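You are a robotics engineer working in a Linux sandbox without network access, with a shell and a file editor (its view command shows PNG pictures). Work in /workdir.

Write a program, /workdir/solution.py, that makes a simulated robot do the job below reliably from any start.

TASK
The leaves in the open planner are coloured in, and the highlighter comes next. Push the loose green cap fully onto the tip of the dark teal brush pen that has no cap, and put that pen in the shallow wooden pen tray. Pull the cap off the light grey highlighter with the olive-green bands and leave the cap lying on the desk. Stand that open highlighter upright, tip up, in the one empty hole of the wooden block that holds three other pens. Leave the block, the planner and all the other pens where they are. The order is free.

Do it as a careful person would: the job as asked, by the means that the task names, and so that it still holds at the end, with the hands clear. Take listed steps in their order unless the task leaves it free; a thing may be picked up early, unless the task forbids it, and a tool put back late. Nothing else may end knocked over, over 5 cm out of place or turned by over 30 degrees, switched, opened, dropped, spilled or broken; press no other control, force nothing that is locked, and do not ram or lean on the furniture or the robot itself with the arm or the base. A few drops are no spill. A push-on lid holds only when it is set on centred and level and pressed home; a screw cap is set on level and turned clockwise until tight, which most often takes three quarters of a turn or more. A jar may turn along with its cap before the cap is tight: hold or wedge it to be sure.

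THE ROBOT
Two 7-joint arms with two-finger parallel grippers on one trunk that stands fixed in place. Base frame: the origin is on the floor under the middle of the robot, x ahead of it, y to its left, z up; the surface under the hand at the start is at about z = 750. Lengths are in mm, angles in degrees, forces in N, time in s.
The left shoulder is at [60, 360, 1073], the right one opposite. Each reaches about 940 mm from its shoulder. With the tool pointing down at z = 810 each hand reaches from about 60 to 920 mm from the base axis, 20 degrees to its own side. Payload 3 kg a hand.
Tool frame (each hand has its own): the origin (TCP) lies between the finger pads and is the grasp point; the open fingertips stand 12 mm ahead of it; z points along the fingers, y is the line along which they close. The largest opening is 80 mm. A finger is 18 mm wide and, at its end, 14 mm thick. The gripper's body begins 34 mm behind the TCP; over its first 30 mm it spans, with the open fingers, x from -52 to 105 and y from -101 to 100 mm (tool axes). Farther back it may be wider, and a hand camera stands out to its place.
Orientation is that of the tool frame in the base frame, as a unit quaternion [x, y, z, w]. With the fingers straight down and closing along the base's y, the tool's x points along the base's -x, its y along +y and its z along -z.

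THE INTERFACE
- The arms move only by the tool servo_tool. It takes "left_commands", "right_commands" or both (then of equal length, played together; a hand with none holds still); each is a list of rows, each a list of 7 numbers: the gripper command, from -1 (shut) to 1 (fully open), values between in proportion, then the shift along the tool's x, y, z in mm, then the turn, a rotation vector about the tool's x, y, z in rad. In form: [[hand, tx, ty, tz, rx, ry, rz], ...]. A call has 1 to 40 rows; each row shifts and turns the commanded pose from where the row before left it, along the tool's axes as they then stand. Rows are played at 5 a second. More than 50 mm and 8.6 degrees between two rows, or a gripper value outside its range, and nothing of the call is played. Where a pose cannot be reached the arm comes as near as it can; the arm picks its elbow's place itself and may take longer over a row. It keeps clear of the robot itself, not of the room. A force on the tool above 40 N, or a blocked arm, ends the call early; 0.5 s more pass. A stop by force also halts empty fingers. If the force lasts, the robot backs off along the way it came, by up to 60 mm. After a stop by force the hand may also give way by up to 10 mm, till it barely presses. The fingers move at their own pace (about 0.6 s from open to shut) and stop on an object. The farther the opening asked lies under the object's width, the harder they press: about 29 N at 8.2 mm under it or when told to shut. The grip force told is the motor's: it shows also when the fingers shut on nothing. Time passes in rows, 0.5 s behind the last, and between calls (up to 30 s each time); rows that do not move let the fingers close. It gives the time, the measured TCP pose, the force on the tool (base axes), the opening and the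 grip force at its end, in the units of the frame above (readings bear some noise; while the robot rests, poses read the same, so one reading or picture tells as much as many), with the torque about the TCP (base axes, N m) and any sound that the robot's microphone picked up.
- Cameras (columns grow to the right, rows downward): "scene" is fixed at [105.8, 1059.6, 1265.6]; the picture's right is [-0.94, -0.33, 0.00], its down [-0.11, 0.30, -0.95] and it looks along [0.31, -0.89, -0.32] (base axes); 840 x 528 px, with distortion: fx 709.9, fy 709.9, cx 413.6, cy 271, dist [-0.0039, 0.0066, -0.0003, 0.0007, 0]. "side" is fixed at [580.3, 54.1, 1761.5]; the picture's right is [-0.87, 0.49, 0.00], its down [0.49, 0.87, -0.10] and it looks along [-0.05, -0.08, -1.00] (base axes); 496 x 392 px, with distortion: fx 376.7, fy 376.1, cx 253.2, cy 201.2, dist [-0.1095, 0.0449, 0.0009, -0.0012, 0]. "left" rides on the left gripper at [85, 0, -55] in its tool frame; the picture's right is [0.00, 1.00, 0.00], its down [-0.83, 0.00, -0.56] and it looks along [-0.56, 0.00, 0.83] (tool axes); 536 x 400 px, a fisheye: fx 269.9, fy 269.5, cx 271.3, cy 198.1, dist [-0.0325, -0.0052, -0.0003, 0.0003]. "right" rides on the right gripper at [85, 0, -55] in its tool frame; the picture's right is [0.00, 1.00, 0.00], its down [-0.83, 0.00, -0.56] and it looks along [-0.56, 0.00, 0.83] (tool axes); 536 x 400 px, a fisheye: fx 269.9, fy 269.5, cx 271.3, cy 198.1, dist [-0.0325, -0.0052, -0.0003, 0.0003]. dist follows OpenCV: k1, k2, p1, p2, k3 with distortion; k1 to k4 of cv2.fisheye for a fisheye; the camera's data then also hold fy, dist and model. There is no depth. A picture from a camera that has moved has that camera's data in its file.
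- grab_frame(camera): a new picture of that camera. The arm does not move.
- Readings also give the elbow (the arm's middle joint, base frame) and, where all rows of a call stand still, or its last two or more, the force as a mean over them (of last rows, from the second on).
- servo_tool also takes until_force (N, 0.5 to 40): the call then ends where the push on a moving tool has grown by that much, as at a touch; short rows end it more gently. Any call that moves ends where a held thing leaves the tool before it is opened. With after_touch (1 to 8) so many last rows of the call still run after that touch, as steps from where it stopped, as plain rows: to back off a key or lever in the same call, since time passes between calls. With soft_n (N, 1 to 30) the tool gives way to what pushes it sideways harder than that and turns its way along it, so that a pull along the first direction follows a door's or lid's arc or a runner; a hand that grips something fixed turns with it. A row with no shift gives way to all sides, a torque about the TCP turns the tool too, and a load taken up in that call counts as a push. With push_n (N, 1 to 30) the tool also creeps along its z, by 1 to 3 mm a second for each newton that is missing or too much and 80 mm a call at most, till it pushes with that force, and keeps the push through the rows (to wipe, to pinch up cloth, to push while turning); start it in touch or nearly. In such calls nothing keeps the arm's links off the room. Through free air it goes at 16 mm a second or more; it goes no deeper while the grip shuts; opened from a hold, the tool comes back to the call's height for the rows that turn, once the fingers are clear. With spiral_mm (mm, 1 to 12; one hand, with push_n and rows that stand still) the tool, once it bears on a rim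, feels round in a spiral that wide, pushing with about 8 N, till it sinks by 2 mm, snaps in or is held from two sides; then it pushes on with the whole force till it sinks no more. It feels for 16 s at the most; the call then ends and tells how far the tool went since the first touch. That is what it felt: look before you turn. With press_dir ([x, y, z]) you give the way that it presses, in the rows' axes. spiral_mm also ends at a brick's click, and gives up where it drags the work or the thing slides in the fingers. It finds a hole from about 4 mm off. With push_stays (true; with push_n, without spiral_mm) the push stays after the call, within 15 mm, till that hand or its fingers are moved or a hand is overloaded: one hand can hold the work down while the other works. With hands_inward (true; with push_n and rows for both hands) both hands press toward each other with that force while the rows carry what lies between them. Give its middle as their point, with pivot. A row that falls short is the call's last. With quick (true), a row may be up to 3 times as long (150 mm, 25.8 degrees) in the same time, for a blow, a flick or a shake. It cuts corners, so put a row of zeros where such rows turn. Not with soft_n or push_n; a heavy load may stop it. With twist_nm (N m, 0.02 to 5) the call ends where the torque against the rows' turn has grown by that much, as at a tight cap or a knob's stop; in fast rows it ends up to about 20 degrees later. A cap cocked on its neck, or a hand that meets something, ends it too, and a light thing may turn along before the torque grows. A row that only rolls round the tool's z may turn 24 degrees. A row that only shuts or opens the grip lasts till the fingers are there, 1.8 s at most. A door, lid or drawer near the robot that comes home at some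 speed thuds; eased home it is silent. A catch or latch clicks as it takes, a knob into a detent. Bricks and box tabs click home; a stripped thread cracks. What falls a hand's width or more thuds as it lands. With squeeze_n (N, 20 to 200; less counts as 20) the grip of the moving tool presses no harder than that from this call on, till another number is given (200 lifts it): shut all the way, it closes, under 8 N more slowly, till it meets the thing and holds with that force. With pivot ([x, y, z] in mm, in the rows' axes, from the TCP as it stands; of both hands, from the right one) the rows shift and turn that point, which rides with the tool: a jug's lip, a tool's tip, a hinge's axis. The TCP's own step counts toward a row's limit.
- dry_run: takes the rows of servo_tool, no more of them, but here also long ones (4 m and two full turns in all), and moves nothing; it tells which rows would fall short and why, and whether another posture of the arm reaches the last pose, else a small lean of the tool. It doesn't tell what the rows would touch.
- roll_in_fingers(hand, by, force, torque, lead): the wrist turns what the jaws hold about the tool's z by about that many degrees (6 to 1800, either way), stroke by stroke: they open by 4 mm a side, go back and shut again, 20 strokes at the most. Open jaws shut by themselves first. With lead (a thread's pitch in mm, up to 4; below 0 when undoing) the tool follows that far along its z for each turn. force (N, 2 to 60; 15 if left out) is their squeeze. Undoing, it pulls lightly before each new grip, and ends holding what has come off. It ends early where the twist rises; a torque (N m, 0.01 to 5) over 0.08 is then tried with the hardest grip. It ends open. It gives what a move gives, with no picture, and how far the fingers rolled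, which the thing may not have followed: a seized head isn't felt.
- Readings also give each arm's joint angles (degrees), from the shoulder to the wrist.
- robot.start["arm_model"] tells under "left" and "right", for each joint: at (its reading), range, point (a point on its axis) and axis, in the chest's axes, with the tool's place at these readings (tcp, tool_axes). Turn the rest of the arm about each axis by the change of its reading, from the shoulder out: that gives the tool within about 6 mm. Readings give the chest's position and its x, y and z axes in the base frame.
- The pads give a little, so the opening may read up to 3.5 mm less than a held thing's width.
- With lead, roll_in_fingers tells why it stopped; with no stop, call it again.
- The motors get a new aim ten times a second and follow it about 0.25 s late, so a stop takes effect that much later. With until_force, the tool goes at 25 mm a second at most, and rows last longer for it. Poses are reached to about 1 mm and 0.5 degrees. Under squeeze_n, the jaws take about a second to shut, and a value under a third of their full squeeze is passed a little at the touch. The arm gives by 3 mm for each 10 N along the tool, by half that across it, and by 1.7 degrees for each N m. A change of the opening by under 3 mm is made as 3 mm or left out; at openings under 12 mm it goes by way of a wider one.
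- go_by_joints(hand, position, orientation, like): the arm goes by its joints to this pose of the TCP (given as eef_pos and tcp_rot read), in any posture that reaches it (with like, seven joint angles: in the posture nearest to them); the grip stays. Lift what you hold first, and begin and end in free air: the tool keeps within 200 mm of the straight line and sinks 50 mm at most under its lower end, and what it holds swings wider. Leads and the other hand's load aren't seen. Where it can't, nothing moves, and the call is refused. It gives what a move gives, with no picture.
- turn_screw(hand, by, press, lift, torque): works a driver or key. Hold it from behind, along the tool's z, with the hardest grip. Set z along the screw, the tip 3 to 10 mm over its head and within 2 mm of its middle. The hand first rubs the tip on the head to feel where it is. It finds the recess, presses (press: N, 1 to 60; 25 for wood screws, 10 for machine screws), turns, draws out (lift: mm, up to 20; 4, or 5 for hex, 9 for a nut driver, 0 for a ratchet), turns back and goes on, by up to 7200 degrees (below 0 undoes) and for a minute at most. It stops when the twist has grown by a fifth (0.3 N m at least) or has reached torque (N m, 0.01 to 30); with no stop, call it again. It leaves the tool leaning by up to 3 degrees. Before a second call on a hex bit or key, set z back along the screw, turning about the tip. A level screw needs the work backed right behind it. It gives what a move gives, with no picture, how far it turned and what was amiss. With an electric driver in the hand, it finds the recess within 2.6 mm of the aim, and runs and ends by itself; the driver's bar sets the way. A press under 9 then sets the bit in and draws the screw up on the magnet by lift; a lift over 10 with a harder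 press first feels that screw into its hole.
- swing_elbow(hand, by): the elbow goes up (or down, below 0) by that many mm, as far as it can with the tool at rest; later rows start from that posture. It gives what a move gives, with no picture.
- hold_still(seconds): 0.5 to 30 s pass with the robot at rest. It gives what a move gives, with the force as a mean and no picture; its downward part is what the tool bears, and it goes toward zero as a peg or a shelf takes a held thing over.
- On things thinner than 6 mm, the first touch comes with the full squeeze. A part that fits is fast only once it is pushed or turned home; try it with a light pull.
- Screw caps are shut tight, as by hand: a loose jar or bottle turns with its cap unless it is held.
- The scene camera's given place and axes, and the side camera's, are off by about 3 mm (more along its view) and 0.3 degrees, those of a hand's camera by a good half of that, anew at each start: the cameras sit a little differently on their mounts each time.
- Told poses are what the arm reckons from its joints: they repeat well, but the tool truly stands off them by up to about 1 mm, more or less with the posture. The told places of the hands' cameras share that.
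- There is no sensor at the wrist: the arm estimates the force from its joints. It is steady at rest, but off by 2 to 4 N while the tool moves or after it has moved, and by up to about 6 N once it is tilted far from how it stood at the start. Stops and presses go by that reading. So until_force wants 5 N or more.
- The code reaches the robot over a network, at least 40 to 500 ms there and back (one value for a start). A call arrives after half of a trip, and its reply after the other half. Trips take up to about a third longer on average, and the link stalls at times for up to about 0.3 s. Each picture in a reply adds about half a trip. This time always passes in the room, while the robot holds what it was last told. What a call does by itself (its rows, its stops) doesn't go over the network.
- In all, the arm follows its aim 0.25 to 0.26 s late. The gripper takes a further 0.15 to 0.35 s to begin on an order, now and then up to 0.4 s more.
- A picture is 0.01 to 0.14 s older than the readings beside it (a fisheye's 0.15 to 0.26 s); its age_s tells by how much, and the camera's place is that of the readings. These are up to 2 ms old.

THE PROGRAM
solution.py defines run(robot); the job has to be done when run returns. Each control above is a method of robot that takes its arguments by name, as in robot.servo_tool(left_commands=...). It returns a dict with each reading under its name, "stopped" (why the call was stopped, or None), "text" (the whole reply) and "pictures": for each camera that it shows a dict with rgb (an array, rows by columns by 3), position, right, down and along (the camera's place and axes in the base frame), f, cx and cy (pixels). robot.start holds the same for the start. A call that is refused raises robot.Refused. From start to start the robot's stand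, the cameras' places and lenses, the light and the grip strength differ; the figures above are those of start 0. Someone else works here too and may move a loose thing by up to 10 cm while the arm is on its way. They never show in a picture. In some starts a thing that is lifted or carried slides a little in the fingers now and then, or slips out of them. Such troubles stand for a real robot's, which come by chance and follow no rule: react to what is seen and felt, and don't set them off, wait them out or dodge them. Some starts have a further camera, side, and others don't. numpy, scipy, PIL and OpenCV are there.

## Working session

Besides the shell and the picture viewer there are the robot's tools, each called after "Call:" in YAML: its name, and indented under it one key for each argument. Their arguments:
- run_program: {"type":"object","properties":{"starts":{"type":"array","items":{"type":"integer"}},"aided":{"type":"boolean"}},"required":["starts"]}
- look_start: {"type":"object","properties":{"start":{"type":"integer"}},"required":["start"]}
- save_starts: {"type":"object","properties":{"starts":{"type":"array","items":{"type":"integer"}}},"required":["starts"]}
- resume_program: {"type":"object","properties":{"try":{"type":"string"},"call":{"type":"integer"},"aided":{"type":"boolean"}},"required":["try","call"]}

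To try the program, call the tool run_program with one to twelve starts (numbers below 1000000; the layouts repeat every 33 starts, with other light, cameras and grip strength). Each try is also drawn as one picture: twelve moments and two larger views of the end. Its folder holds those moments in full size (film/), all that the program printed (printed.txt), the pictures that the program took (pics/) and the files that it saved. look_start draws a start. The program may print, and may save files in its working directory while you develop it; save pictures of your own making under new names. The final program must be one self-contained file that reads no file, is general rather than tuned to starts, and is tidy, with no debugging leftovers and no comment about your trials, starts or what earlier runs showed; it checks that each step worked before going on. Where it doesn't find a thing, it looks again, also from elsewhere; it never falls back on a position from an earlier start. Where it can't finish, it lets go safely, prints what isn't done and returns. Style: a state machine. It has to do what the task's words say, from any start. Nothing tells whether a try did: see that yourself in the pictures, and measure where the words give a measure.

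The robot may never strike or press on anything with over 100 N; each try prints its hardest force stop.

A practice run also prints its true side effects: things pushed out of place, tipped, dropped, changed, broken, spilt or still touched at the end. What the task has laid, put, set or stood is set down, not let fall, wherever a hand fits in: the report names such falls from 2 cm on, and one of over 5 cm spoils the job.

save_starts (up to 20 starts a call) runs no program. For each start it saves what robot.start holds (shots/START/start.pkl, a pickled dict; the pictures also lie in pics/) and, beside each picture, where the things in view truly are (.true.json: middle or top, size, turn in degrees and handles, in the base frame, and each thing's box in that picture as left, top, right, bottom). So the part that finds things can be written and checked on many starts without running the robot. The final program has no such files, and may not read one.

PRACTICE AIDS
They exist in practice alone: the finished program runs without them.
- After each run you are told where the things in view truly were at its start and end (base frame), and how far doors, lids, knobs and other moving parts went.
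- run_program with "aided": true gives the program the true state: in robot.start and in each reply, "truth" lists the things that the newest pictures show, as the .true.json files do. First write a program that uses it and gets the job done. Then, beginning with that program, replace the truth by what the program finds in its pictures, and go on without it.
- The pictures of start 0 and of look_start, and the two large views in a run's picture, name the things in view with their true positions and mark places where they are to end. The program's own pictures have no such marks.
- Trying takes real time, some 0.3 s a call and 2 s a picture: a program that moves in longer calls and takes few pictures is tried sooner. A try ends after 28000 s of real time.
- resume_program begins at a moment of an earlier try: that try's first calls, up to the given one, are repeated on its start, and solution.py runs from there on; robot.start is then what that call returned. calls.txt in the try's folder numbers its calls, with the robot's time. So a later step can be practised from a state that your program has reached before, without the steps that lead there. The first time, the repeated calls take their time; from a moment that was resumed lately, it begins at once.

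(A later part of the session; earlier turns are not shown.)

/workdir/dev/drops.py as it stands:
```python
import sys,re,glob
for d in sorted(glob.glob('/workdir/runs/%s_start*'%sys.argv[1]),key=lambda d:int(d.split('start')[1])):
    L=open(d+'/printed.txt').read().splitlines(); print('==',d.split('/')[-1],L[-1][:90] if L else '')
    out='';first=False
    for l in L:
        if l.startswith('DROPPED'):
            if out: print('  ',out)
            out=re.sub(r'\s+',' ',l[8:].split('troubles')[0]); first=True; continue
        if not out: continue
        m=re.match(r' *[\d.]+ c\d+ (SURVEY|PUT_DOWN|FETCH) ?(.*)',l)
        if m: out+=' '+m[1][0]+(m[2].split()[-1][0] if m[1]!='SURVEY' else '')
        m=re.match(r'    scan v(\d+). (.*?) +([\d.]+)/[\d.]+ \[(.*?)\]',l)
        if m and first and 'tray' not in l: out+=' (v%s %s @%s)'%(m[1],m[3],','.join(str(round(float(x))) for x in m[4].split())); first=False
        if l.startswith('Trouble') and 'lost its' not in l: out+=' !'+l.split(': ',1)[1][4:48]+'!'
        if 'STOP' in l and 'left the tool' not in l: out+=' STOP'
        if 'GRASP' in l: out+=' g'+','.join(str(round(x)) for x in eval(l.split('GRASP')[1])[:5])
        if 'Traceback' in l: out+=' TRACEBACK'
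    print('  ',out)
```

```bash
cd /workdir && cat src/p0_head.py src/p2_rig.py
```

```text
"""Cap the brush pen and lay it in the tray; uncap the highlighter and stand it in the block.

Lengths are in mm, angles in degrees, forces in N.
"""
from collections import Counter, defaultdict, namedtuple
from functools import partial
from itertools import product

import cv2
import numpy as np
from scipy.optimize import least_squares
from scipy.spatial.transform import Rotation

DESK = 750.0
UP = np.array([0.0, 0.0, 1.0])
SIDES = ("left", "right")


# ---------------------------------------------------------------- geometry

def unit(vector):
    return vector / (np.linalg.norm(vector, axis=-1, keepdims=True) + 1e-9)


def level(azimuth):
    """The level unit vector with this azimuth."""
    return np.array([np.cos(np.radians(azimuth)), np.sin(np.radians(azimuth)), 0.0])


def azimuth_of(vector):
    return np.degrees(np.arctan2(vector[1], vector[0]))


def wrap(angle):
    return (angle + 180.0) % 360.0 - 180.0


def turn(rotation_vector):
    return Rotation.from_rotvec(rotation_vector, degrees=True).as_matrix()


def attitude(heading, pitch=0.0, lean=0.0):
    """Axes with z down and x at the heading; pitch lifts x, lean rolls about the heading."""
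    return Rotation.from_euler("ZXY", [heading, lean, -pitch], degrees=True).as_matrix() * [1, -1, -1]


def angles_of(axes):
    """Heading, pitch and lean: the inverse of attitude()."""
    heading, lean, pitch = Rotation.from_matrix(axes * [1, -1, -1]).as_euler("ZXY", degrees=True)
    return np.array([heading, -pitch, lean])


class Pose:
    """A place and three axes, the columns of a matrix."""

    def __init__(self, place=(0.0, 0.0, 0.0), axes=np.eye(3)):
        self.place = np.array(place, float)
        self.axes = np.array(axes, float)

    def __mul__(self, other):
        return Pose(self.outer(other.place), self.axes @ other.axes)

    def inverse(self):
        return Pose(self.inner(np.zeros(3)), self.axes.T)

    def outer(self, points):
        return np.asarray(points) @ self.axes.T + self.place

    def inner(self, points):
        return (np.asarray(points) - self.place) @ self.axes

    def along(self, distance):
        """The point at this distance along the x axis."""
        return self.place + distance * self.axes[:, 0]

    def shifted(self, shift):
        return Pose(self.place + shift, self.axes)

    def nudged(self, change):
        """Shifted along and turned about its own axes."""
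        return self * Pose(change[:3], turn(change[3:6]))


def is_upright(pose):
    return abs(pose.axes[2, 0]) > 0.8



# ---------------------------------------------------------------- the arms

SHOULDERS = {"left": np.array([60.0, 360.0, 0.0]), "right": np.array([60.0, -360.0, 0.0])}
INWARD = {"left": 270.0, "right": 90.0}  # the heading of a level hand that points at the other one
OUTWARD = {"left": 1.0, "right": -1.0}  # the sign of y on a hand's own side
RESTS = {"left": (690.0, 100.0), "right": (650.0, -280.0)}
EASY_SPAN, FULL_SPAN = 770.0, 840.0
BERTH = 220.0  # the least distance at which two hands can turn freely
WIDE, SHUT = 80.0, 0.0
GENTLE, FIRM = 20.0, 200.0  # limits of the squeeze
FINGERTIP, FINGER_HALF, WRIST = 12.0, 9.0, 210.0


class Trouble(Exception):
    """A step did not work as it should."""


class Blocked(Trouble):
    """An arm could not follow its rows."""


def other(side):
    return SIDES[side == "left"]


def is_level(pose):
    return pose.axes[2, 2] > -0.5


def span(side, point):
    """The level distance of a point from a shoulder."""
    return np.linalg.norm((point - SHOULDERS[side])[..., :2], axis=-1)


def easy_heading(side, point):
    """The heading of a hand that points down over this point with its wrist in mid range."""
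    return azimuth_of(point - SHOULDERS[side]) + (135.0 if side == "left" else 225.0)


def steering(side, pose):
    """Heading, pitch and lean, the heading counted within the range through which the wrist turns."""
    angles = angles_of(pose.axes)
    middle = INWARD[side] if is_level(pose) else easy_heading(side, pose.place)
    angles[0] = middle + wrap(angles[0] - middle)
    return angles


def can_turn(side, pose):
    return abs(steering(side, pose)[0] - easy_heading(side, pose.place)) < 172


def backed(pose, distance):
    return pose.shifted(-distance * pose.axes[:, 2])


def raised(side, pose):
    """The pose well within reach, at a height where the hand and its load clear all that is on the desk."""
    rise = max(DESK + (260 if is_level(pose) else 190) - pose.place[2], 0)
    wrist = backed(pose, WRIST).place
    beyond = max(span(side, wrist) - EASY_SPAN, 0)
    return pose.shifted(rise * UP - beyond * level(azimuth_of(wrist - SHOULDERS[side])))


def resting(side, hand_level):
    """Where a hand waits, and tips between pointing down and level: far from the desk's edges."""
    axes = attitude(INWARD[side], 90) if hand_level else attitude(INWARD[side] - 45 * OUTWARD[side])
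    return raised(side, Pose((*RESTS[side], DESK), axes))


class Rig:
    """Both arms, what they hold and what the microphone heard."""

    def __init__(self, robot):
        self.robot, self.reading = robot, robot.start
        self.grips = dict.fromkeys(SIDES, WIDE)
        self.loads = dict.fromkeys(SIDES)
        self.dropped, self.sounds = {}, ""
        self.mounts = {}
        for side in SIDES:
            picture = robot.start["pictures"][side]
            camera = Pose(picture["position"], np.transpose([picture[axis] for axis in ("right", "down", "along")]))
            self.mounts[side] = self.pose(side).inverse() * camera

    def pose(self, side):
        return Pose(self.reading[side + "_eef_pos"], Rotation.from_quat(self.reading[side + "_tcp_rot"]).as_matrix())

    def opening(self, side):
        return self.reading[side + "_opening"]

    def load_pose(self, side):
        return self.pose(side) * self.loads[side].pose

    def tool_for(self, side, pose):
        """The pose of the tool that gives its load this pose."""
        return pose * self.loads[side].pose.inverse()

    def look(self, side):
        picture = self._call(self.robot.grab_frame, camera=side)["pictures"][side]
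        hands = {name: Hand(self.pose(name), self.opening(name), self.loads[name]) for name in SIDES}
        return View(side, picture, self.pose(side) * self.mounts[side], hands)

    def _call(self, control, **arguments):
        try:
            reply = control(**arguments)
        except self.robot.Refused as refusal:
            raise Trouble(f"a call was refused: {refusal}") from refusal
        self.sounds += " ".join(line for line in reply["text"].splitlines() if line.startswith("heard"))
        return reply

    def _rows(self, side, path, stride, swing=7.5):
        rows, here = [], self.pose(side)
        for goal in path:
            start, angles = here.place, steering(side, here)
            shift, change = goal.place - start, steering(side, goal) - angles
            count = int(np.ceil(max(np.linalg.norm(shift) / stride, np.linalg.norm(change) / swing, 0.1)))
            for part in np.arange(1, count + 1) / count:
                there = Pose(start + part * shift, attitude(*(angles + part * change)))
                step, here = here.inverse() * there, there
                rows.append([*step.place, *Rotation.from_matrix(step.axes).as_rotvec()])
        return rows

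    def _commands(self, side, rows):
        return {side + "_commands": [[self.grips[side] / 40 - 1, *map(float, row)] for row in rows]}

    def _play(self, rows, still, **options):
        """Play rows and then some that stand still; gives the reason if that ended early."""
        count = max(map(len, rows.values())) + still
        for first in range(0, count, 40):
            commands = {}
            for side, own in rows.items():
                commands.update(self._commands(side, (own + [[0] * 6] * (count - len(own)))[first:first + 40]))
            self.reading = self._call(self.robot.servo_tool, **commands, **options)
            self.check_loads()
            if "out of reach" in self.reading["text"]:
                raise Blocked("an arm cannot go where it was sent")
            if self.reading["stopped"]:
                return self.reading["stopped"]
        return None

    def check_loads(self):
        lost = [side for side in SIDES if self.loads[side] and self.opening(side) < 4]
        for side in lost:
            self.dropped[self.loads[side].shape] = self.load_pose(side)
            self.loads[side] = None
        if lost:
            raise Trouble(f"the {lost[0]} hand has lost its load")

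    def move(self, paths, stride=35.0):
        """Lead one hand or both straight from each pose of its path to the next."""
        stopped = self._play({side: self._rows(side, path, stride) for side, path in paths.items()}, still=2)
        if stopped:
            raise Trouble(stopped)

    def shift(self, side, shift, stride=15.0):
        self.move({side: [self.pose(side).shifted(shift)]}, stride)

    def touch(self, side, goal, force=5.0, stride=1.0):
        """Creep toward a pose; true if the hand or its load met something on the way."""
        return bool(self._play({side: self._rows(side, [goal], stride)}, still=0, until_force=force))

    def jaws(self, side, opening, squeeze=FIRM):
        self.grips[side] = opening
        if self._play({side: []}, still=4, squeeze_n=squeeze):
            self._play({side: []}, still=4)

    def release(self, side):
        self.loads[side] = None
        self.jaws(side, min(self.opening(side) + 13, WIDE))

    def route(self, side, goal):
        here = self.pose(side)
        tipping = [resting(side, is_level(pose)) for pose in (here, goal)] if is_level(here) != is_level(goal) else []
        return [raised(side, here), *tipping, raised(side, goal), goal]

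    def lead(self, side, poses):
        """By how much a hand stands farther to its own side than all these poses."""
        return min(OUTWARD[side] * (self.pose(side).place[1] - pose.place[1]) for pose in poses)

    def travel(self, goals):
        """Take the hands up, across and down to their goals; one that has none or is in the way makes way first."""
        if self.lead("left", [self.pose("right")]) < BERTH:
            self.part()
        for side, goal in goals.items():
            route = self.route(side, goal)
            if other(side) not in goals or self.lead(other(side), route) < BERTH:
                self.make_way(other(side), route)
        self.move({side: self.route(side, goal) for side, goal in goals.items()})

    def make_way(self, side, poses, gap=1.5 * BERTH):
        """Take a hand up and to its rest, or so much farther out that it keeps this gap from the poses."""
        here, outward = self.pose(side), OUTWARD[side]
        out = max(outward * RESTS[side][1], *(outward * pose.place[1] + gap for pose in poses))
        goal = resting(side, is_level(here) and out < 440)
        goal.place[1] = outward * out
        if outward * here.place[1] < out - 25 or here.place[2] < goal.place[2] - 25:
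            self.move({side: self.route(side, goal)})

    def part(self):
        """Take the hands apart, the higher one first; one that is held up steps out and tries again."""
        for side in sorted(SIDES, key=lambda side: -self.pose(side).place[2]):
            gap = BERTH * (0.7 if is_level(self.pose(side)) else 1.5)
            try:
                self.make_way(side, [self.pose(other(side))], gap)
            except Blocked:
                self.shift(side, (0, 60 * OUTWARD[side], 40))
                self.make_way(side, [self.pose(other(side))], gap)

    def untwist(self, side):
        """Bring a shoulder that has wound itself up over many moves back to mid range."""
        if abs(self.reading[side + "_joint angles"][2]) > 80:
            self.shift(side, 70 * UP, stride=25)
            place, rotation, joints = (self.reading[side + key] for key in ("_eef_pos", "_tcp_rot", "_joint angles"))
            self.reading = self._call(self.robot.go_by_joints, hand=side, position=place, orientation=rotation,
                                      like=[0, 20, 0, *joints[3:]])
            self.check_loads()

    def reaches(self, side, goal):
        """Whether a hand can come to a pose along its fingers, with a little reach to spare."""
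        goal = goal.shifted(6 * level(azimuth_of(goal.place - SHOULDERS[side])))
        rows = self._rows(side, self.route(side, backed(goal, 60)) + [goal], stride=200, swing=30)
        return "would fall short" not in self._call(self.robot.dry_run, **self._commands(side, rows))["text"]
```

```bash
cd /workdir && cat src/p1_vision.py
```

```text
# ---------------------------------------------------------------- pictures

# The range of each paint in log R/G, log G/B and log brightness against the desk.
PAINTS = {
    "teal": ((-1.0, -0.19), (-0.2, 0.14), (-2.4, -0.05)),
    "green": ((-0.22, -0.07), (0.14, 0.6), (-1.7, 0.1)),
    "brush": ((-0.1, 0.03), (0.0, 0.3), (-1.6, -0.15)),
    "grey": ((-0.09, 0.09), (-0.1, 0.2), (-0.75, 0.3)),
    "band": ((-0.05, 0.11), (0.33, 0.85), (-1.3, 0.3)),
    "slate": ((-0.16, -0.03), (-0.12, 0.08), (-1.1, 0.05)),
    "wood": ((0.13, 0.36), (0.3, 0.8), (-0.7, 0.6)),
    "paper": ((-0.08, 0.05), (-0.12, 0.14), (-0.25, 9.0)),
    "pale": ((0.1, 0.19), (0.21, 0.34), (-0.3, 0.6)),
    "dark": ((-0.04, 1.0), (-1.0, 1.5), (-9.0, -0.55)),
}
PAINT_FADE = np.array([0.08, 0.1, 0.3])
DESK_TINT = np.array([0.21, 0.48])

Hand = namedtuple("Hand", "pose opening load")


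def hand_boxes(opening):
    """Boxes in the tool frame that hide what lies behind them: body, pads and finger links."""
    half = opening / 2
    boxes = [((-32, -100, -100), (26, 100, -36))]
    for low, high in (((-10, half, -11), (10, half + 16, 13)), ((-10, half + 9, -40), (11, half + 29, -5))):
        boxes += [(low, high), ((low[0], -high[1], low[2]), (high[0], -low[1], high[2]))]
    return boxes


class View:
    """A picture from a hand's camera, with a map of how well each pixel matches each paint."""

    def __init__(self, side, picture, camera, hands):
        self.side, self.camera, self.hands = side, camera, hands
        self.focal = np.array([picture["f"], picture["fy"]])
        self.centre = np.array([picture["cx"], picture["cy"]])
        self.bend = np.r_[picture["dist"][3::-1], 1.0]
        self.rgb = cv2.GaussianBlur(np.asarray(picture["rgb"], np.float32), (0, 0), 0.7)
        self.maps = self._paint_maps()

    def _rays(self):
        """Roughly the direction in which each pixel looks, in the camera's axes."""
        bearings = (np.dstack(np.indices(self.rgb.shape[:2])[::-1]) - self.centre) / self.focal
        angles = np.linalg.norm(bearings, axis=2, keepdims=True)
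        return np.dstack([bearings * np.sinc(angles / np.pi), np.cos(angles)])

    def _paint_maps(self):
        logs = np.log(self.rgb + 4)
        tone = np.dstack([-np.diff(logs, axis=2), logs.mean(axis=2)])
        glare = self.rgb[..., 0] > 247
        desk = (np.abs(tone[..., :2] - DESK_TINT) < (0.17, 0.25)).all(axis=2) & (tone[..., 2] > 4) & ~glare
        desk &= self._rays() @ self.camera.axes[2] < -0.25  # in warm light the walls have much the same tint
        tone -= np.median(tone[desk], axis=0) - np.r_[DESK_TINT, 0] if desk.mean() > 0.02 else (0, 0, 4.8)
        tone[glare, 0] = 0.45 * tone[glare, 1]
        maps = {}
        for name, ranges in PAINTS.items():
            low, high = np.transpose(ranges)
            maps[name] = np.clip(1 - np.maximum(low - tone, tone - high) / PAINT_FADE, 0, 1).prod(axis=2)
        maps["thing"] = 1 - np.maximum(maps["wood"], maps["paper"])
        slope = sum(cv2.Sobel(logs, -1, k, 1 - k, scale=0.125) ** 2 for k in (0, 1)).mean(axis=2)
        maps["edge"] = slope / (slope + 0.04 ** 2)
        maps["shade"] = np.clip(0.3 + (cv2.GaussianBlur(tone[..., 2], (0, 0), 4) - tone[..., 2]) / 0.2, 0, 1)
        return {name: image.astype(np.float32) for name, image in maps.items()}

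    def project(self, points, camera=None):
        rays = (camera or self.camera).inner(points)
        aside = np.hypot(rays[..., :1], rays[..., 1:2]) + 1e-9
        angle = np.arctan2(aside, rays[..., 2:])
        return rays[..., :2] / aside * angle * np.polyval(self.bend, angle ** 2) * self.focal + self.centre

    def paint_at(self, paint, points):
        return sample(self.maps[paint], self.project(points))

    def sees(self, points, through=None):
        """Which points lie in the picture, hidden neither by a hand nor by its load (but for hand `through`)."""
        pixels = self.project(points)
        seen = ((pixels > 2) & (pixels < np.array(self.rgb.shape[1::-1]) - 3)).all(axis=-1)
        seen &= unit(self.camera.inner(points))[..., 2] > 0.52
        for side, hand in self.hands.items():
            blinds = [(hand.pose, box) for box in hand_boxes(hand.opening)]
            if hand.load and side != through:
                rod = hand.load.shape
                blinds.append((hand.pose * hand.load.pose, ((rod.rear, -7, -5), (rod.front, 7, 5))))
            for frame, (low, high) in blinds:
                eye = frame.inner(self.camera.place)
                rays = frame.inner(points) - eye + 1e-9
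                first, second = (low - eye) / rays, (high - eye) / rays
                enter, leave = np.minimum(first, second).max(axis=-1), np.maximum(first, second).min(axis=-1)
                seen &= (enter > leave) | (enter > 1) | (leave < 0)
        return seen

    def pixel_size(self, point):
        return np.linalg.norm(point - self.camera.place) / self.focal[0]


def sample(image, pixels):
    pixels = np.asarray(pixels, np.float32)
    return cv2.remap(image, pixels[..., 0], pixels[..., 1], cv2.INTER_LINEAR)


def grid(xs, ys, z):
    """Points on a level plane, as an array of len(xs) by len(ys)."""
    return np.stack(np.meshgrid(xs, ys, [z], indexing="ij"), axis=-1)[:, :, 0].astype(float)


# ---------------------------------------------------------------- shapes
#
# A shape gives, in its own frame and for a camera at `eye`,
#   probes: groups of points that show a paint (weight above 0) or don't (below 0),
#   marks:  points on its outline, each with the directions across and along the outline.
# A search over a whole picture starts from its `key`, a point and a paint, with the origin at
# height `rest` over the desk; it goes in steps of `grain` and through `sweep` degrees, and a
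# score of `enough` counts as found.

Probe = namedtuple("Probe", "paint weight points")


class Rod:
    """A pen or a cap: a radius and paints along its x axis; a telltale paint sets it apart from look-alikes."""

    rest, grain, sweep, slack = 10.0, 2.0, 360, (4, 3, 6, 0, 4, 3)

    def __init__(self, name, profile, paints, key, enough, girth_slack=0.01, telltale=None):
        self.name, self.profile, self.paints, self.telltale = name, profile, paints, telltale
        self.enough, self.girth_slack = enough, girth_slack
        self.key = next((np.array([key, 0.0, 0.0]), paint) for low, high, paint in paints if low <= key <= high)
        self.stations, self.radii = np.transpose(profile)
        self.rear, self.front = self.stations[[0, -1]]
        self.length = self.front - self.rear

    def capped(self, name, cap, middle, key, telltale=None):
        """This pen with the middle of a cap at the given station."""
        mouth = middle + cap.rear
        profile = [(s, r) for s, r in self.profile if s <= mouth] + [(s + middle + 0.01, r) for s, r in cap.profile]
        paints = [(low, min(high, mouth), paint) for low, high, paint in self.paints if low < mouth]
        paints += [(low + middle, high + middle, paint) for low, high, paint in cap.paints]
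        return Rod(name, profile, paints, key, self.enough, cap.girth_slack, telltale)

    def beyond(self, station):
        """The part of this pen between a station and its tip."""
        profile = [(station, self.radius(station))] + [(s, r) for s, r in self.profile if s > station]
        paints = [(max(low, station), high, paint) for low, high, paint in self.paints if high > station]
        return Rod(self.name, profile, paints, self.key[0][0], self.enough)

    def radius(self, station):
        return np.interp(station, self.stations, self.radii)

    def _surface(self, eye, stations, across, extra=0.0):
        """Points on the side that faces the eye; across runs from -1 to 1 between the outlines."""
        facing = unit(eye * [0, 1, 1])
        sideways = np.cross([1, 0, 0], facing)
        stations = np.asarray(stations, float)[:, None]
        radius = self.radius(stations) + extra
        return np.vstack([stations * [1, 0, 0] + radius * (k * sideways + np.sqrt(1 - k * k) * facing)
                          for k in across])

    def _end(self, eye, outward, beyond=0.0):
        """Where the outline crosses the axis at the rear (outward -1) or the front (1)."""
        stations, rims = np.tile(self.stations, 2), np.r_[self.radii, -self.radii]
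        last = np.argmax(outward * np.arctan2(stations - eye[0], np.hypot(*eye[1:]) - rims))
        return np.array([[stations[last] + outward * beyond, 0, 0]]) + rims[last] * unit(eye * [0, 1, 1])

    def probes(self, eye, pixel, lying):
        margin = 0.8 + 1.2 * pixel
        groups = []
        for low, high, paint in self.paints:
            count = int(np.clip((high - low) / 4, 2, 24))
            stations = low + (high - low) * (np.arange(count) + 0.5) / count
            weight = np.sqrt(high - low) * (2.2 if paint == self.telltale else 1)
            groups.append(Probe(paint, weight, self._surface(eye, stations, (-0.5, 0, 0.5))))
            groups.append(Probe(paint, -0.7 * weight, self._surface(eye, stations, (-1, 1), margin)))
        for outward, paint in ((-1, self.paints[0][2]), (1, self.paints[-1][2])):
            groups.append(Probe(paint, -4.0, np.vstack([self._end(eye, outward, margin + k) for k in (0, 2, 5)])))
        outline = self._surface(eye, np.linspace(self.rear + 1, self.front - 1, 24), (-1, 1))
        groups.append(Probe("edge", 0.5 * credit(groups), outline))
        for outward in (-1, 1) if lying else ():
            beyond = [self._end(eye, outward, margin + k) + [0, y, 0] for k in (1, 4, 8, 13) for y in (-4, 0, 4)]
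            groups.append(Probe("thing", -0.3 * credit(groups), np.vstack(beyond)))
        return groups

    def marks(self, eye):
        # Stations at even steps in the picture, and none at a shoulder.
        distance = np.hypot(*eye[1:])
        bearings = np.arctan2([self.rear + 2 - eye[0], self.front - 2 - eye[0]], distance)
        stations = eye[0] + distance * np.tan(np.arange(*bearings, 0.015))
        stations = stations[np.abs(self.radius(stations + 1.5) - self.radius(stations - 1.5)) < 0.75]
        sides = self._surface(eye, stations, (-1, 1))
        rings = [a[1] for a, b in zip(self.paints, self.paints[1:]) if a[2] != b[2] and a[1] == b[0]]
        crossings = np.vstack(3 * [self._end(eye, -1), self._end(eye, 1)] + [self._surface(eye, rings, (-0.3, 0, 0.3))])
        ahead = self._surface(eye, stations + 1, (-1, 1)) - sides
        sideways = np.cross([1, 0, 0], unit(eye * [0, 1, 1]))
        return (np.vstack([sides, crossings]), np.vstack([unit(sides * [0, 1, 1]), [[1, 0, 0]] * len(crossings)]),
                np.vstack([ahead, [sideways] * len(crossings)]))


def rectangle(half_x, half_y, z, count, middle_x=0.0):
    """Points round a level rectangle, each with the directions out of it and along its side."""
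    points, directions = [], []
    for k in np.linspace(-1, 1, count + 2)[1:-1]:
        for sign in (-1, 1):
            points += [(middle_x + sign * half_x, k * half_y, z), (middle_x + k * half_x, sign * half_y, z)]
            directions += [(sign, 0, 0), (0, sign, 0)]
    return np.array(points), np.array(directions, float), np.cross(UP, directions)


class Tray:
    """The shallow pen tray, its x axis along the pens."""

    name, enough, girth_slack = "pen tray", 0.7, 0.0
    rest, grain, sweep, slack = 0.0, 4.0, 180, (4, 4, 0, 0, 0, 1.5)
    half, wall, floor, top = np.array([104.0, 125.0]), 5.0, 5.0, 16.0
    key = (np.array([99.0, 120.0, 16.0]), "edge")

    def ring(self, outside, count=10):
        return rectangle(*(self.half + outside), self.top, count)

    def probes(self, eye, pixel, lying):
        rim = self.ring(-self.wall / 2)[0]
        return [Probe("edge", 1.0, self.ring(-self.wall)[0]), Probe("shade", 1.0, self.ring(-self.wall - 2)[0]),
                Probe("wood", 0.7, rim), Probe("edge", 0.5, self.ring(0)[0]), Probe("shade", -1.0, rim),
                Probe("edge", -1.0, self.ring(10)[0]), Probe("wood", 0.5, self.ring(22)[0])]

    def marks(self, eye):
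        return self.ring(-self.wall, 20)


class Block:
    """The wooden block, its x axis along the row of holes and toward the empty one."""

    name, enough, girth_slack = "wooden block", 0.8, 0.0
    rest, grain, sweep, slack = 0.0, 2.5, 360, (3, 3, 0, 0, 0, 3)
    half, top, depth, pen_top = np.array([56.0, 23.0]), 58.0, 54.0, 140.0
    hole, hole_half, pens = np.array([39.0, 0.0, 58.0]), 7.0, (-39.0, -13.0, 13.0)
    key = (hole, "dark")

    def rim(self, outside, count):
        return rectangle(self.hole_half + outside, self.hole_half + outside, self.top, count, self.hole[0])

    def probes(self, eye, pixel, lying):
        shafts = np.array([(x, 0, z) for x in self.pens for z in np.linspace(self.top + 8, self.pen_top - 6, 7)])
        beside = np.cross(UP, unit((eye - shafts) * [1, 1, 0]))
        return [Probe("dark", 1.0, self.rim(-3.5, 2)[0]), Probe("dark", 1.0, shafts[:14]),
                Probe("pale", 2.0, self.rim(4.0, 3)[0]), Probe("thing", 1.0, shafts[14:]),
                Probe("teal", -2.0, shafts), Probe("edge", 1.0, self.rim(0, 3)[0]),
                Probe("edge", 1.0, np.vstack([shafts - 5.5 * beside, shafts + 5.5 * beside])),
                Probe("pale", 2.0, rectangle(*(self.half - 5), self.top, 6)[0]),
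                Probe("wood", 1.0, rectangle(*(self.half + 12), self.top, 6)[0])]

    def marks(self, eye):
        return [np.vstack(pair) for pair in zip(self.rim(0, 5), rectangle(*self.half, self.top, 3))]

    def solid(self):
        """Points on the block and its pens, to keep the hands away from."""
        pens = [(x, 0, z) for x in self.pens for z in np.linspace(self.top, self.pen_top, 9)]
        return np.vstack([rectangle(*self.half, z, 9)[0] for z in (15, 35, self.top)] + [pens])


PEN = Rod("brush pen",
          [(-89, 3.9), (-45, 4.95), (0, 5.05), (51, 5.05), (51.1, 4.25), (62, 4.25), (63.5, 4.4), (77.6, 2.6),
           (77.7, 2.45), (84, 1.6), (89.2, 0.35)],
          [(-89, -75, "teal"), (-75, 51, "teal"), (51, 77.6, "teal"), (77.6, 87, "brush")],
          key=0, enough=0.8, telltale="brush")
PEN_CAP = Rod("green cap", [(-24, 6.7), (0, 6.5), (22, 6.1), (23.6, 5.5)],
              [(-24, -7.2, "teal"), (-7.2, 23.6, "green")], key=8, enough=0.8, girth_slack=0.04)
MARKER = Rod("open highlighter",
             [(-62.5, 3.8), (-59.5, 4.9), (-52, 5.35), (37.2, 5.5), (37.3, 4.35), (45, 4.35), (52, 3.65), (55, 3.1),
              (55.1, 2.05), (61.5, 1.4)],
             [(-62.5, 10, "grey"), (10, 15.4, "band"), (15.4, 19.1, "grey"), (19.1, 24.5, "band"),
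              (24.5, 28, "grey"), (28, 33.5, "band"), (33.5, 55, "grey"), (55, 61.5, "band")], key=22, enough=0.7)
MARKER_CAP = Rod("highlighter's cap", [(-18, 5.75), (18, 5.55)], [(-18, 10, "slate"), (13.5, 18, "slate")],
                 key=-4, enough=0.7, girth_slack=0.02)
PEN_CAP_SEAT, MARKER_CAP_SEAT = 75.0, 55.4
CAPPED_PEN = PEN.capped("capped brush pen", PEN_CAP, PEN_CAP_SEAT, key=83, telltale="green")
CAPPED_MARKER = MARKER.capped("highlighter", MARKER_CAP, MARKER_CAP_SEAT, key=22)
TRAY, BLOCK = Tray(), Block()


# ---------------------------------------------------------------- fitting shapes to pictures

# A shape with a guess at its pose (in the base frame, or in the tool frame of `hand`) and the
# slack of that guess: shifts along and turns about the shape's own axes. A `crowded` one may
# lie against or on top of other things.
Guess = namedtuple("Guess", "shape pose slack hand crowded", defaults=[None, False])
Edges = namedtuple("Edges", "points outward pixels normals weights")
Sighting = namedtuple("Sighting", "view guess pose edges score outline share", defaults=[0, 0, 0])

CAMERA_SLACK = np.array([1.5, 1.5, 1.5, 0.2, 0.2, 0.2])
SWELL_SLACK = 0.25  # pixels by which blur makes outlines swell or shrink


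def carrier(view, guess):
    return view.hands[guess.hand].pose if guess.hand else Pose()


def visible(view, guess, pose, points):
    """A held thing lies midway between the pads, wherever the camera's error seems to put it."""
    if guess.hand:
        pose = Pose(pose.place * [1, 0, 1], pose.axes)
    return view.sees((carrier(view, guess) * pose).outer(points), through=guess.hand)


def credit(groups):
    return sum(max(group.weight, 0) for group in groups) + 1e-6


def probes_for(guess, eye, pixel, lying):
    return [group for group in guess.shape.probes(eye, pixel, lying)
            if not guess.crowded or group.weight > 0 or group.paint == guess.shape.key[1]]


def visible_probes(view, guess, pose):
    """The probes that the camera can see, and their share of all."""
    placed = carrier(view, guess) * pose
    eye = placed.inner(view.camera.place)
    lying = not guess.hand and not is_upright(placed)
    groups = probes_for(guess, eye, view.pixel_size(placed.place), lying)
    seen = np.split(visible(view, guess, pose, np.vstack([group.points for group in groups])),
                    np.cumsum([len(group.points) for group in groups]))
    kept = []
    for (paint, weight, points), mask in zip(groups, seen):
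        if guess.hand:  # at a grazing angle a pen only mirrors the desk, and end on it has no sides
            mask = mask & (np.abs(unit(points - eye)[:, 0]) < (0.93 if paint == "edge" else 0.79))
        if mask.any():
            kept.append(Probe(paint, weight * mask.mean(), points[mask]))
    return kept, credit(kept) / credit(groups)


def match(view, groups, pose, changes):
    """For each change of the pose, how well the picture shows the probes: 1 at best."""
    turns = turn(changes[:, 3:6])
    total = np.zeros(len(changes))
    for group in groups:
        points = pose.outer(group.points @ turns.transpose(0, 2, 1) + changes[:, None, :3])
        total += group.weight * view.paint_at(group.paint, points).mean(axis=1)
    return total / credit(groups)


def settle(view, guess):
    """The pose near the guess that matches the picture best, by ever narrower random sampling."""
    random = np.random.default_rng(0)
    start = carrier(view, guess) * guess.pose
    mean, spread = np.zeros(6), np.eye(6)
    for _ in range(14):
        groups, _ = visible_probes(view, guess, guess.pose.nudged(mean * guess.slack))
        tries = random.multivariate_normal(mean, spread, 400)
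        merit = match(view, groups, start, tries * guess.slack) - 0.006 * (tries ** 2).sum(axis=1)
        best = tries[np.argsort(-merit)[:25]]
        mean, spread = best.mean(axis=0), 0.7 * np.cov(best.T) + 0.3 * spread
    return guess.pose.nudged(mean * guess.slack)


def find_edges(view, guess, pose):
    """For each visible mark, the strongest edge near where the pose puts it."""
    placed = carrier(view, guess) * pose
    points, across, along = guess.shape.marks(placed.inner(view.camera.place))
    seen, outward = visible(view, guess, pose, points), across[:, 0] == 0
    pixels, beside, ahead = (view.project(placed.outer(points + step)) for step in (0, across, along))
    tangents = unit(ahead - pixels)
    normals = beside - pixels - ((beside - pixels) * tangents).sum(axis=1, keepdims=True) * tangents
    # The search goes 5 pixels either way, and at least 3 mm for an end or a ring.
    strides = unit(normals) * np.maximum(0.6 * np.linalg.norm(normals, axis=1) * ~outward, 1)[:, None]
    steps = np.arange(-5.0, 5.1, 0.25)
    colours = sample(view.rgb, pixels[:, None] + steps[:, None] * strides[:, None])
    slope = np.linalg.norm(colours[:, 4:] - colours[:, :-4], axis=2)
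    steps = steps[2:-2]
    peak = np.argmax(slope * np.exp(-(steps / 3.0) ** 2 / 2), axis=1)
    near = np.abs(steps - steps[peak, None]) <= 1.5
    strength = (slope * near).max(axis=1)
    crest = np.maximum(slope - 0.6 * strength[:, None], 0) * near + 1e-9
    pixels = pixels + ((crest * steps).sum(axis=1) / crest.sum(axis=1))[:, None] * strides
    return Edges(*(column[seen] for column in (points, outward, pixels, unit(normals), strength / (strength + 15))))


def fuse(sightings, cameras_err=True):
    """The poses that explain the edges of all the sightings at once, one for each shape."""
    guesses = {s.guess.shape: s.guess for s in sightings}
    sides = sorted({s.view.side for s in sightings})
    slack = np.array([np.r_[g.slack, g.shape.girth_slack] for g in guesses.values()]
                     + [np.r_[CAMERA_SLACK * cameras_err, SWELL_SLACK]] * len(sides))

    def changes_of(x):
        return dict(zip([*guesses, *sides], x.reshape(slack.shape) * slack))

    def misfit(x, softness):
        changes, parts = changes_of(x), [x]
        for view, guess, _, edges, *_ in sightings:
            change, error = changes[guess.shape], changes[view.side]
            pose = carrier(view, guess) * guesses[guess.shape].pose.nudged(change)
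            points = pose.outer(edges.points * (1 + change[6] * np.array([0, 1, 1])))
            off = ((view.project(points, view.camera.nudged(error)) - edges.pixels) * edges.normals).sum(axis=1)
            off += error[6] * edges.outward
            parts.append(edges.weights * np.sign(off) * softness * np.sqrt(np.log1p((off / softness) ** 2)) / 0.8)
        return np.concatenate(parts)

    x = np.zeros(slack.size)
    for softness in (6.0, 0.8):
        x = least_squares(misfit, x, args=(softness,), max_nfev=15).x
    return {shape: guess.pose.nudged(changes_of(x)[shape]) for shape, guess in guesses.items()}


def sight(view, guess, search=True):
    """Look for a shape near a guess in one picture; without a search, only its edges are followed."""
    loose = guess._replace(slack=np.hypot(guess.slack, [1.5, 1.5, 1.0, 0, 0.2, 0.2]))
    pose = settle(view, loose) if search else guess.pose
    for _ in range(2):
        near = loose._replace(pose=pose, slack=np.minimum(loose.slack, 3))
        pose = fuse([Sighting(view, near, pose, find_edges(view, guess, pose))], False)[guess.shape]
    groups, share = visible_probes(view, guess, pose)
    score, outline = (match(view, some, carrier(view, guess) * pose, np.zeros((1, 6)))[0]
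                      for some in (groups, [group for group in groups if group.paint == "edge"]))
    return Sighting(view, guess, pose, find_edges(view, guess, pose), score, outline, share)


def shows(sighting):
    """Whether a thing is where it was expected; from close by, glare may wash out its paints but not its outline."""
    return sighting.score + sighting.outline > 0.95


def scan(view, shape, pitch=0.0, crowded=False, count=3):
    """Sightings of a shape anywhere on the desk in a picture; with a pitch of 90 either way it stands on end."""
    stance = Pose((0, 0, shape.length / 2), attitude(0, pitch)) if pitch else Pose((0, 0, 8 * crowded))
    key, paint = stance.outer(shape.key[0]), shape.key[1]
    span = np.arange(-400, 400, shape.grain)
    cells = grid(view.camera.place[0] + span, view.camera.place[1] + span, DESK + shape.rest + key[2])
    seeds = cells[view.paint_at(paint, cells) > 0.4]
    seeds = seeds[view.sees(seeds) & (np.linalg.norm(seeds - view.camera.place, axis=1) < 520)]
    if not len(seeds):
        return []
    seeds = np.random.default_rng(0).permutation(seeds)[:4000]
    guess = Guess(shape, stance, shape.slack, crowded=crowded)
    eye = stance.inner((250, 0, 300) if pitch else (0, 0, 400))
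    groups = [group._replace(points=stance.outer(group.points)) for group in probes_for(guess, eye, 1.0, not pitch)]
    sieves = [group for group in groups if group.weight > 0][:4]
    reach = max(np.linalg.norm(group.points - key, axis=1).max() for group in groups)
    changes = []
    for heading in np.arange(0, shape.sweep, np.degrees(2 * shape.grain / reach)):
        axes = turn(heading * UP)
        places, merit = seeds - axes @ key, 0.0
        for (paint, _, points), keep in zip(sieves, (1200, 400, 150, 60)):
            merit = merit + view.paint_at(paint, places[:, None] + points[::len(points) // 7 + 1] @ axes.T).mean(axis=1)
            best = np.argsort(-merit)[:keep]
            places, merit = places[best], merit[best]
        changes.append(np.hstack([places, np.tile(heading * UP, (len(places), 1))]))
    changes = np.vstack(changes)
    merit = match(view, groups, Pose(), changes)
    found = []
    while len(found) < count and merit.max() > 0.3:
        best = changes[np.argmax(merit)]
        found.append(sight(view, guess._replace(pose=Pose().nudged(best) * stance)))
        same = (np.linalg.norm(changes[:, :2] - best[:2], axis=1) < 20) & (np.abs(wrap(changes[:, 5] - best[5])) < 30)
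        merit[same] = 0
    return sorted(found, key=lambda s: -s.score)
```

```bash
cd /workdir && cat dev/t0.py && cat dev/hook.py | head -120 && cat dev/drop.py && cat dev/build.sh && cat dev/dr.sh
```

```text
import sys,pickle,glob,time,json,os
src=''.join(open(f'/workdir/src/{p}.py').read() for p in('p0_head','p1_vision','p2_rig','p3_job') if os.path.exists(f'/workdir/src/{p}.py'))
exec(compile(src,'src','exec'))
np.set_printoptions(precision=2,suppress=True,linewidth=170)
def load(f):
    d=pickle.load(open(f if f[0]=='/' else f'/workdir/runs/{f}.pkl','rb')); t=d.get('truth') or []
    if isinstance(t,dict): t=t['things']
    st=d['state']; hands={s:Hand(Pose(st[s+'_eef_pos'],Rotation.from_quat(st[s+'_tcp_rot']).as_matrix()),st[s+'_opening'],None) for s in SIDES}
    side=d.get('cam') or min(SIDES,key=lambda s:np.linalg.norm(hands[s].pose.place-d['pic']['position']))
    p=d['pic']; cam=Pose(hands[side].pose.outer([85,0,-55]),np.transpose([p[k] for k in('right','down','along')]))
    v=View(side,p,cam,hands); v.T={x['name']:x for x in t}; v.raw=p['rgb']; v.name=f
    return v
def shot(k,side):
    d=pickle.load(open(f'/workdir/shots/{k}/start.pkl','rb')); t=json.load(open(f'/workdir/shots/{k}/pics/000_{side}.true.json'))
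    pickle.dump(dict(state=d,pic=d['pictures'][side],cam=side,truth=t),open('/tmp/x%d.pkl'%os.getpid(),'wb')); v=load('/tmp/x%d.pkl'%os.getpid()); v.name=f'{k}/{side}'; return v
def draw(v,sights,sc=3,pad=14,box=None,text=''):
    P=np.vstack([s.edges.pixels for s in sights if len(s.edges.pixels)] or [np.array([[200,200.],[300,300]])])
    x0,y0=np.maximum(P.min(0)-pad,0).astype(int); x1,y1=(P.max(0)+pad).astype(int)
    if box: x0,y0,x1,y1=box
    im=cv2.resize(np.ascontiguousarray(v.raw[y0:y1,x0:x1,::-1]),None,fx=sc,fy=sc,interpolation=cv2.INTER_CUBIC)
    im=(255*(im/255.)**0.75).astype(np.uint8)
    for s in sights:
        Q=v.project((carrier(v,s.guess)*s.pose).outer(s.edges.points))
        for q,p in zip(Q,s.edges.pixels):
            cv2.circle(im,tuple(int(k) for k in (p-[x0,y0]+.5)*sc),1,(0,255,255),-1)
            cv2.circle(im,tuple(int(k) for k in (q-[x0,y0]+.5)*sc),1,(0,0,255),-1)
    cv2.putText(im,text,(2,12),0,0.4,(255,0,255),1)
    return im
def tile(ims,name,W=1700):
    rows=[[]];w=0
    for i in ims:
        if w+i.shape[1]>W and rows[-1]: rows.append([]);w=0
        rows[-1].append(i);w+=i.shape[1]+2
    R=[]
    for r in rows:
        H=max(i.shape[0] for i in r); x=np.hstack([np.pad(i,((0,H-i.shape[0]+2),(0,2),(0,0))) for i in r]); R.append(x)
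    W=max(r.shape[1] for r in R); cv2.imwrite(f'/workdir/view/{name}.png',np.vstack([np.pad(r,((0,0),(0,W-r.shape[1]),(0,0))) for r in R]))
LIE=(5,5,5,0,4,5); HELD=(5,0.8,3,0,5,0.5)
def cases(k):
    r=f'011_start{k}/'
    out=[]
    def lying(f,shape,name,az,sl=0):
        v=load(r+f)
        if name in v.T: out.append((v,Guess(shape,Pose(v.T[name]['centre'],attitude(az,sl)),LIE)))
    def held(f,*items):
        v=load(r+f)
        for shape,hand,x,z in items: out.append((v,Guess(shape,Pose((x,0,z)),HELD,hand)))
    for f in('pen_far','pen_near','ovR'): lying(f,PEN,'sage brush pen',106,8)
    for f in('cap_far','cap_near'): lying(f,PEN_CAP,'sage pen cap',61)
    for f in('hl_far','hl_near'): lying(f,CAPPED_MARKER,'olive highlighter',180)
    lying('lay1',MARKER_CAP,'olive highlighter cap',180)
    lying('tray3',CAPPED_PEN,'sage brush pen',180)
    P=(PEN,'right',-35,6);C=(PEN_CAP,'left',-5,8);M=(CAPPED_MARKER,'left',-18,6);O=(MARKER,'left',-18,6)
    held('pen_held',P);held('cap_held',C);held('hl_held',M)
    for f in('j0L','j0R','j1R','j2R','j2L'): held(f,P,C)
    held('j5R',(CAPPED_PEN,'right',-35,6));held('tray2',(CAPPED_PEN,'right',-35,6))
    held('u0L',M);held('u0R',M);held('b0L',O);held('b2L',O);held('b2R',O);held('lay0',(MARKER_CAP,'right',0,4))
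    return out
SHAPES={s.name:s for s in(PEN,PEN_CAP,MARKER,MARKER_CAP,CAPPED_PEN,CAPPED_MARKER)}
def V(run,n):
    f=f'/workdir/runs/{run}/v{n:02d}.pkl'; v=load(f); L=pickle.load(open(f,'rb'))['loads']; v.n=n
    for side,l in L.items():
        if l: v.hands[side]=v.hands[side]._replace(load=held(SHAPES[l[0]],side,Pose(l[1],l[2])))
    return v
def groups_of(s):
    g,_=visible_probes(s.view,s.guess,s.pose); P=carrier(s.view,s.guess)*s.pose
    return ' '.join(f"{p.paint[:3]}{'+' if p.weight>0 else '-'}{s.view.paint_at(p.paint,P.outer(p.points)[None]).mean():.2f}" for p in g)
def tone_of(v):
    logs=np.log(v.rgb+4); tone=np.dstack([-np.diff(logs,axis=2),logs.mean(axis=2)]); glare=v.rgb[...,0]>247
    desk=(np.abs(tone[...,:2]-DESK_TINT)<(0.17,0.25)).all(axis=2)&(tone[...,2]>4)&~glare
    return (tone-(np.median(tone[desk],axis=0)-np.r_[DESK_TINT,0])).astype(np.float32)
def tones(s,st=None):
    g=s.guess; v=s.view; P=carrier(v,g)*s.pose
    st=np.array([(a+b)/2 for a,b,_ in g.shape.paints]) if st is None else st
    t=sample(tone_of(v),v.project(P.outer(g.shape._surface(P.inner(v.camera.place),st,(0,))))[None])[0]
    return ' '.join(f'({x[0]:.2f},{x[1]:.2f},{x[2]:.1f})' for x in t)
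def raw(v): return np.ascontiguousarray(v.raw[:,:,::-1])


# ======================= development hook (not part of the final program)
import pickle as _pk, traceback as _tb, time as _tm
np.set_printoptions(precision=1, suppress=True, linewidth=200)
_N = [0]; _T = {}; _R = [None]; _CALLS = [0]
def _t():
    return "%5.1f c%d" % (_R[0].reading.get("time_s", 0), _CALLS[0])
def _pp(p):
    return "%s az%.0f el%.0f" % (p.place, azimuth_of(p.axes[:, 0]), np.degrees(np.arcsin(np.clip(p.axes[2, 0], -1, 1))))
_call0 = Rig._call
def _call(self, control, **kw):
    _CALLS[0] += 1
    r = _call0(self, control, **kw)
    t = r.get("truth") or []
    _T["now"] = t["things"] if isinstance(t, dict) else t
    for l in r["text"].splitlines():
        if l.startswith("heard"): print("      ", l)
    if r.get("stopped") and "as much as was asked" not in r["stopped"]: print("      ", _t(), "STOP", r["stopped"][:230], [r[s + "_force"] for s in SIDES if s + "_commands" in kw])
    if "fall short" in r["text"]: print("       DRY", r["text"][:110])
    for l in r["text"].splitlines():
        if "out of reach" in l: print("       SHORT", l[:250])
    if r.get("pictures") and "camera" in kw:
        _N[0] += 1
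        pic = r["pictures"][kw["camera"]]
        _pk.dump(dict(pic=pic, cam=kw["camera"], truth=_T["now"], loads={s: l and (l.shape.name, l.pose.place, l.pose.axes) for s, l in self.loads.items()},
                      state={k: v for k, v in self.reading.items() if k not in ("pictures", "truth")}), open("v%02d.pkl" % _N[0], "wb"))
    return r
Rig._call = _call
_look0 = Rig.look
def _look(self, side):
    v = _look0(self, side); v.n = _N[0]; v.truth = {t["name"]: t for t in _T["now"]}
    return v
Rig.look = _look
_NAMES = {"brush pen": "sage brush pen", "capped brush pen": "sage brush pen", "green cap": "sage pen cap", "highlighter": "olive highlighter",
          "open highlighter": "olive highlighter", "highlighter's cap": "olive highlighter cap"}
_sight0, _scan0, _fuse0, _quiet = sight, scan, fuse, [0]
def _show(s, tag):
    placed = carrier(s.view, s.guess) * s.pose
    t = s.view.truth.get(_NAMES.get(s.guess.shape.name))
    print("    %s v%02d%s %-17s %.2f/%.1f %s o%.1f%s" % (tag, s.view.n, s.view.side[0], s.guess.shape.name + ("*" if s.guess.hand else ""), s.score, s.share, _pp(s.pose), s.outline,
          " err%s" % (placed.place - t["centre"]) if t else ""))
def sight(view, guess, search=True):
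    _quiet[0] += 1; s = _sight0(view, guess, search); _quiet[0] -= 1
    if not _quiet[0]: _show(s, "see ")
    return s
def scan(view, shape, pitch=0.0, crowded=False, count=3):
    _quiet[0] += 1; found = _scan0(view, shape, pitch, crowded, count); _quiet[0] -= 1
    for s in found[:2]:
        if s.score * s.share > shape.enough - 0.1: _show(s, "scaC" if crowded else "scan")
    return found
def fuse(sightings, cameras_err=True):
    out = _fuse0(sightings, cameras_err)
    if not _quiet[0]:
        for shape, pose in out.items():
            s = [s for s in sightings if s.guess.shape is shape][-1]; t = s.view.truth.get(_NAMES.get(shape.name))
            print("    fuse", shape.name, _pp(pose), " err%s" % ((carrier(s.view, s.guess) * pose).place - t["centre"]) if t else "")
    return out
_touch0, _jaws0, _move0 = Rig.touch, Rig.jaws, Rig.move
def _touch(self, side, goal, force=5.0, stride=1.0):
    r = _touch0(self, side, goal, force, stride); print("   ", _t(), "touch", side, r, "at", self.pose(side).place, "off", self.pose(side).place - goal.place); return r
def _jaws(self, side, opening, squeeze=FIRM):
    _jaws0(self, side, opening, squeeze); print("   ", _t(), "jaws", side, round(opening), self.opening(side), self.reading[side + "_finger_force"])
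def _move(self, paths, stride=35.0):
    _move0(self, paths, stride)
    for side, path in paths.items():
        e = self.pose(side).place - path[-1].place; a = np.degrees(Rotation.from_matrix(self.pose(side).axes.T @ path[-1].axes).magnitude())
        if np.linalg.norm(e) > 2.5 or a > 1.2: print("   ", _t(), "MOVE ERR", side, path[-1].place, e, round(a, 1), self.reading[side + "_joint angles"])
Rig.touch, Rig.jaws, Rig.move = _touch, _jaws, _move
def _wrap(name):
    f = getattr(Job, name)
    def g(self, *a):
        print(_t(), name.upper(), *[getattr(x, "name", x) for x in a]); return f(self, *a)
    setattr(Job, name, g)
for _n in "recover survey fetch put_down mate press stow uncap lay_cap stand withdraw".split(): _wrap(_n)
_other0 = Job.is_other
def _other(self, s):
    _quiet[0] += 1; r = _other0(self, s); _quiet[0] -= 1
    if r: print("    (look-alike)", s.pose.place)
    return r
Job.is_other = _other
_spot0 = Job.spot
def _spot(self, length=0.0, sides=()):
    p = _spot0(self, length, sides); print("    spot", length, _pp(p)); return p
Job.spot = _spot
_plan0 = Job.plan_grasp
def _plan(self, side, sighting):
    _quiet[0] += 1
    try: w = _plan0(self, side, sighting)
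    finally: _quiet[0] -= 1
    print("    GRASP", [round(float(x), 1) for x in w]); return w
Job.plan_grasp = _plan
def run(robot):
    job = Job(robot); _R[0] = job.rig
    try: job.run()
    except Exception: print(_tb.format_exc())
    print(" " * 2600)
    print("END", _t(), dict(job.troubles), sorted(job.done))
_lane0 = free_lane
def free_lane(view, tray):
    l = _lane0(view, tray); print("    lane", _pp(tray * l)); return l
_untw0 = Rig.untwist
def _untw(self, side):
    j = self.reading[side + "_joint angles"]; _untw0(self, side)
    if j != self.reading[side + "_joint angles"]: print("   ", _t(), "UNTWIST", side, j, self.reading[side + "_joint angles"])
Rig.untwist = _untw


# ======================= development: let loads fall on purpose, to practise the recovery
_DROP = dict(SHAPES=(CAPPED_MARKER, MARKER), P=1 / 70, MOST=3, UNTIL="withdraw", SKIP={"mate", "press", "stow"})
_rng = [None]; _drops = [0]; _job = [None]
_play1 = Rig._play
def _play(self, rows, still, **options):
    for side, own in rows.items():
        load = self.loads[side]
        if load and load.shape in _DROP["SHAPES"] and not options and _drops[0] < _DROP["MOST"] and self.load_pose(side).place[2] > 785:
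            hit = np.flatnonzero(_rng[0].random(len(own)) < _DROP["P"])
            if len(hit):
                k = int(hit[0])
                while k > 30:
                    _play1(self, {s: r[:30] for s, r in rows.items()}, 0); rows = {s: r[30:] for s, r in rows.items()}; k -= 30
                cmd = {}
                for s, r in rows.items():
                    cmd.update(self._commands(s, (r + [[0] * 6] * 40)[:k + 5]))
                for row in cmd[side + "_commands"][k:]: row[0] = (self.opening(side) + 9) / 40 - 1
                self.reading = self._call(self.robot.servo_tool, **cmd)
                _drops[0] += 1
                print("DROPPED", load.shape.name, "from", self.load_pose(side).place, "troubles before", sum(_job[0].troubles.values()))
                _job[0].troubles.clear(); _job[0].misses.clear(); _job[0].bad_grasps.clear()
                return _play1(self, {side: []}, 9)
    return _play1(self, rows, still, **options)
Rig._play = _play
_complete0 = Job.complete
def _complete(self):
    nxt = _complete0(self)
    return None if self.step.state == _DROP["UNTIL"] else nxt
Job.complete = _complete
_init0 = Job.__init__
def _init(self, robot):
    _init0(self, robot); _job[0] = self; self.done |= _DROP.get("SKIP", set())
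    _rng[0] = np.random.default_rng(int(abs(robot.start["pictures"]["left"]["f"]) * 1e4) + int(np.asarray(robot.start["pictures"]["left"]["rgb"]).sum()))
Job.__init__ = _init
#!/bin/bash
cd /workdir; cat src/p0_head.py src/p1_vision.py src/p2_rig.py src/p3_job.py > solution.py
[ "$1" = final ] || cat dev/hook.py $2 >> solution.py
python3 -m pyflakes solution.py 2>/dev/null; python3 -c "import ast;ast.parse(open('solution.py').read())"; wc -l solution.py
python3 /workdir/dev/drops.py $1 | sed -E 's/![^!]* is not where it was!/NW/g; s/![^!]* is nowhere to be seen!/NS/g; s/!fingers did not get round[^!]*!/BADG/g; s/,0,0,0,0//g'
```

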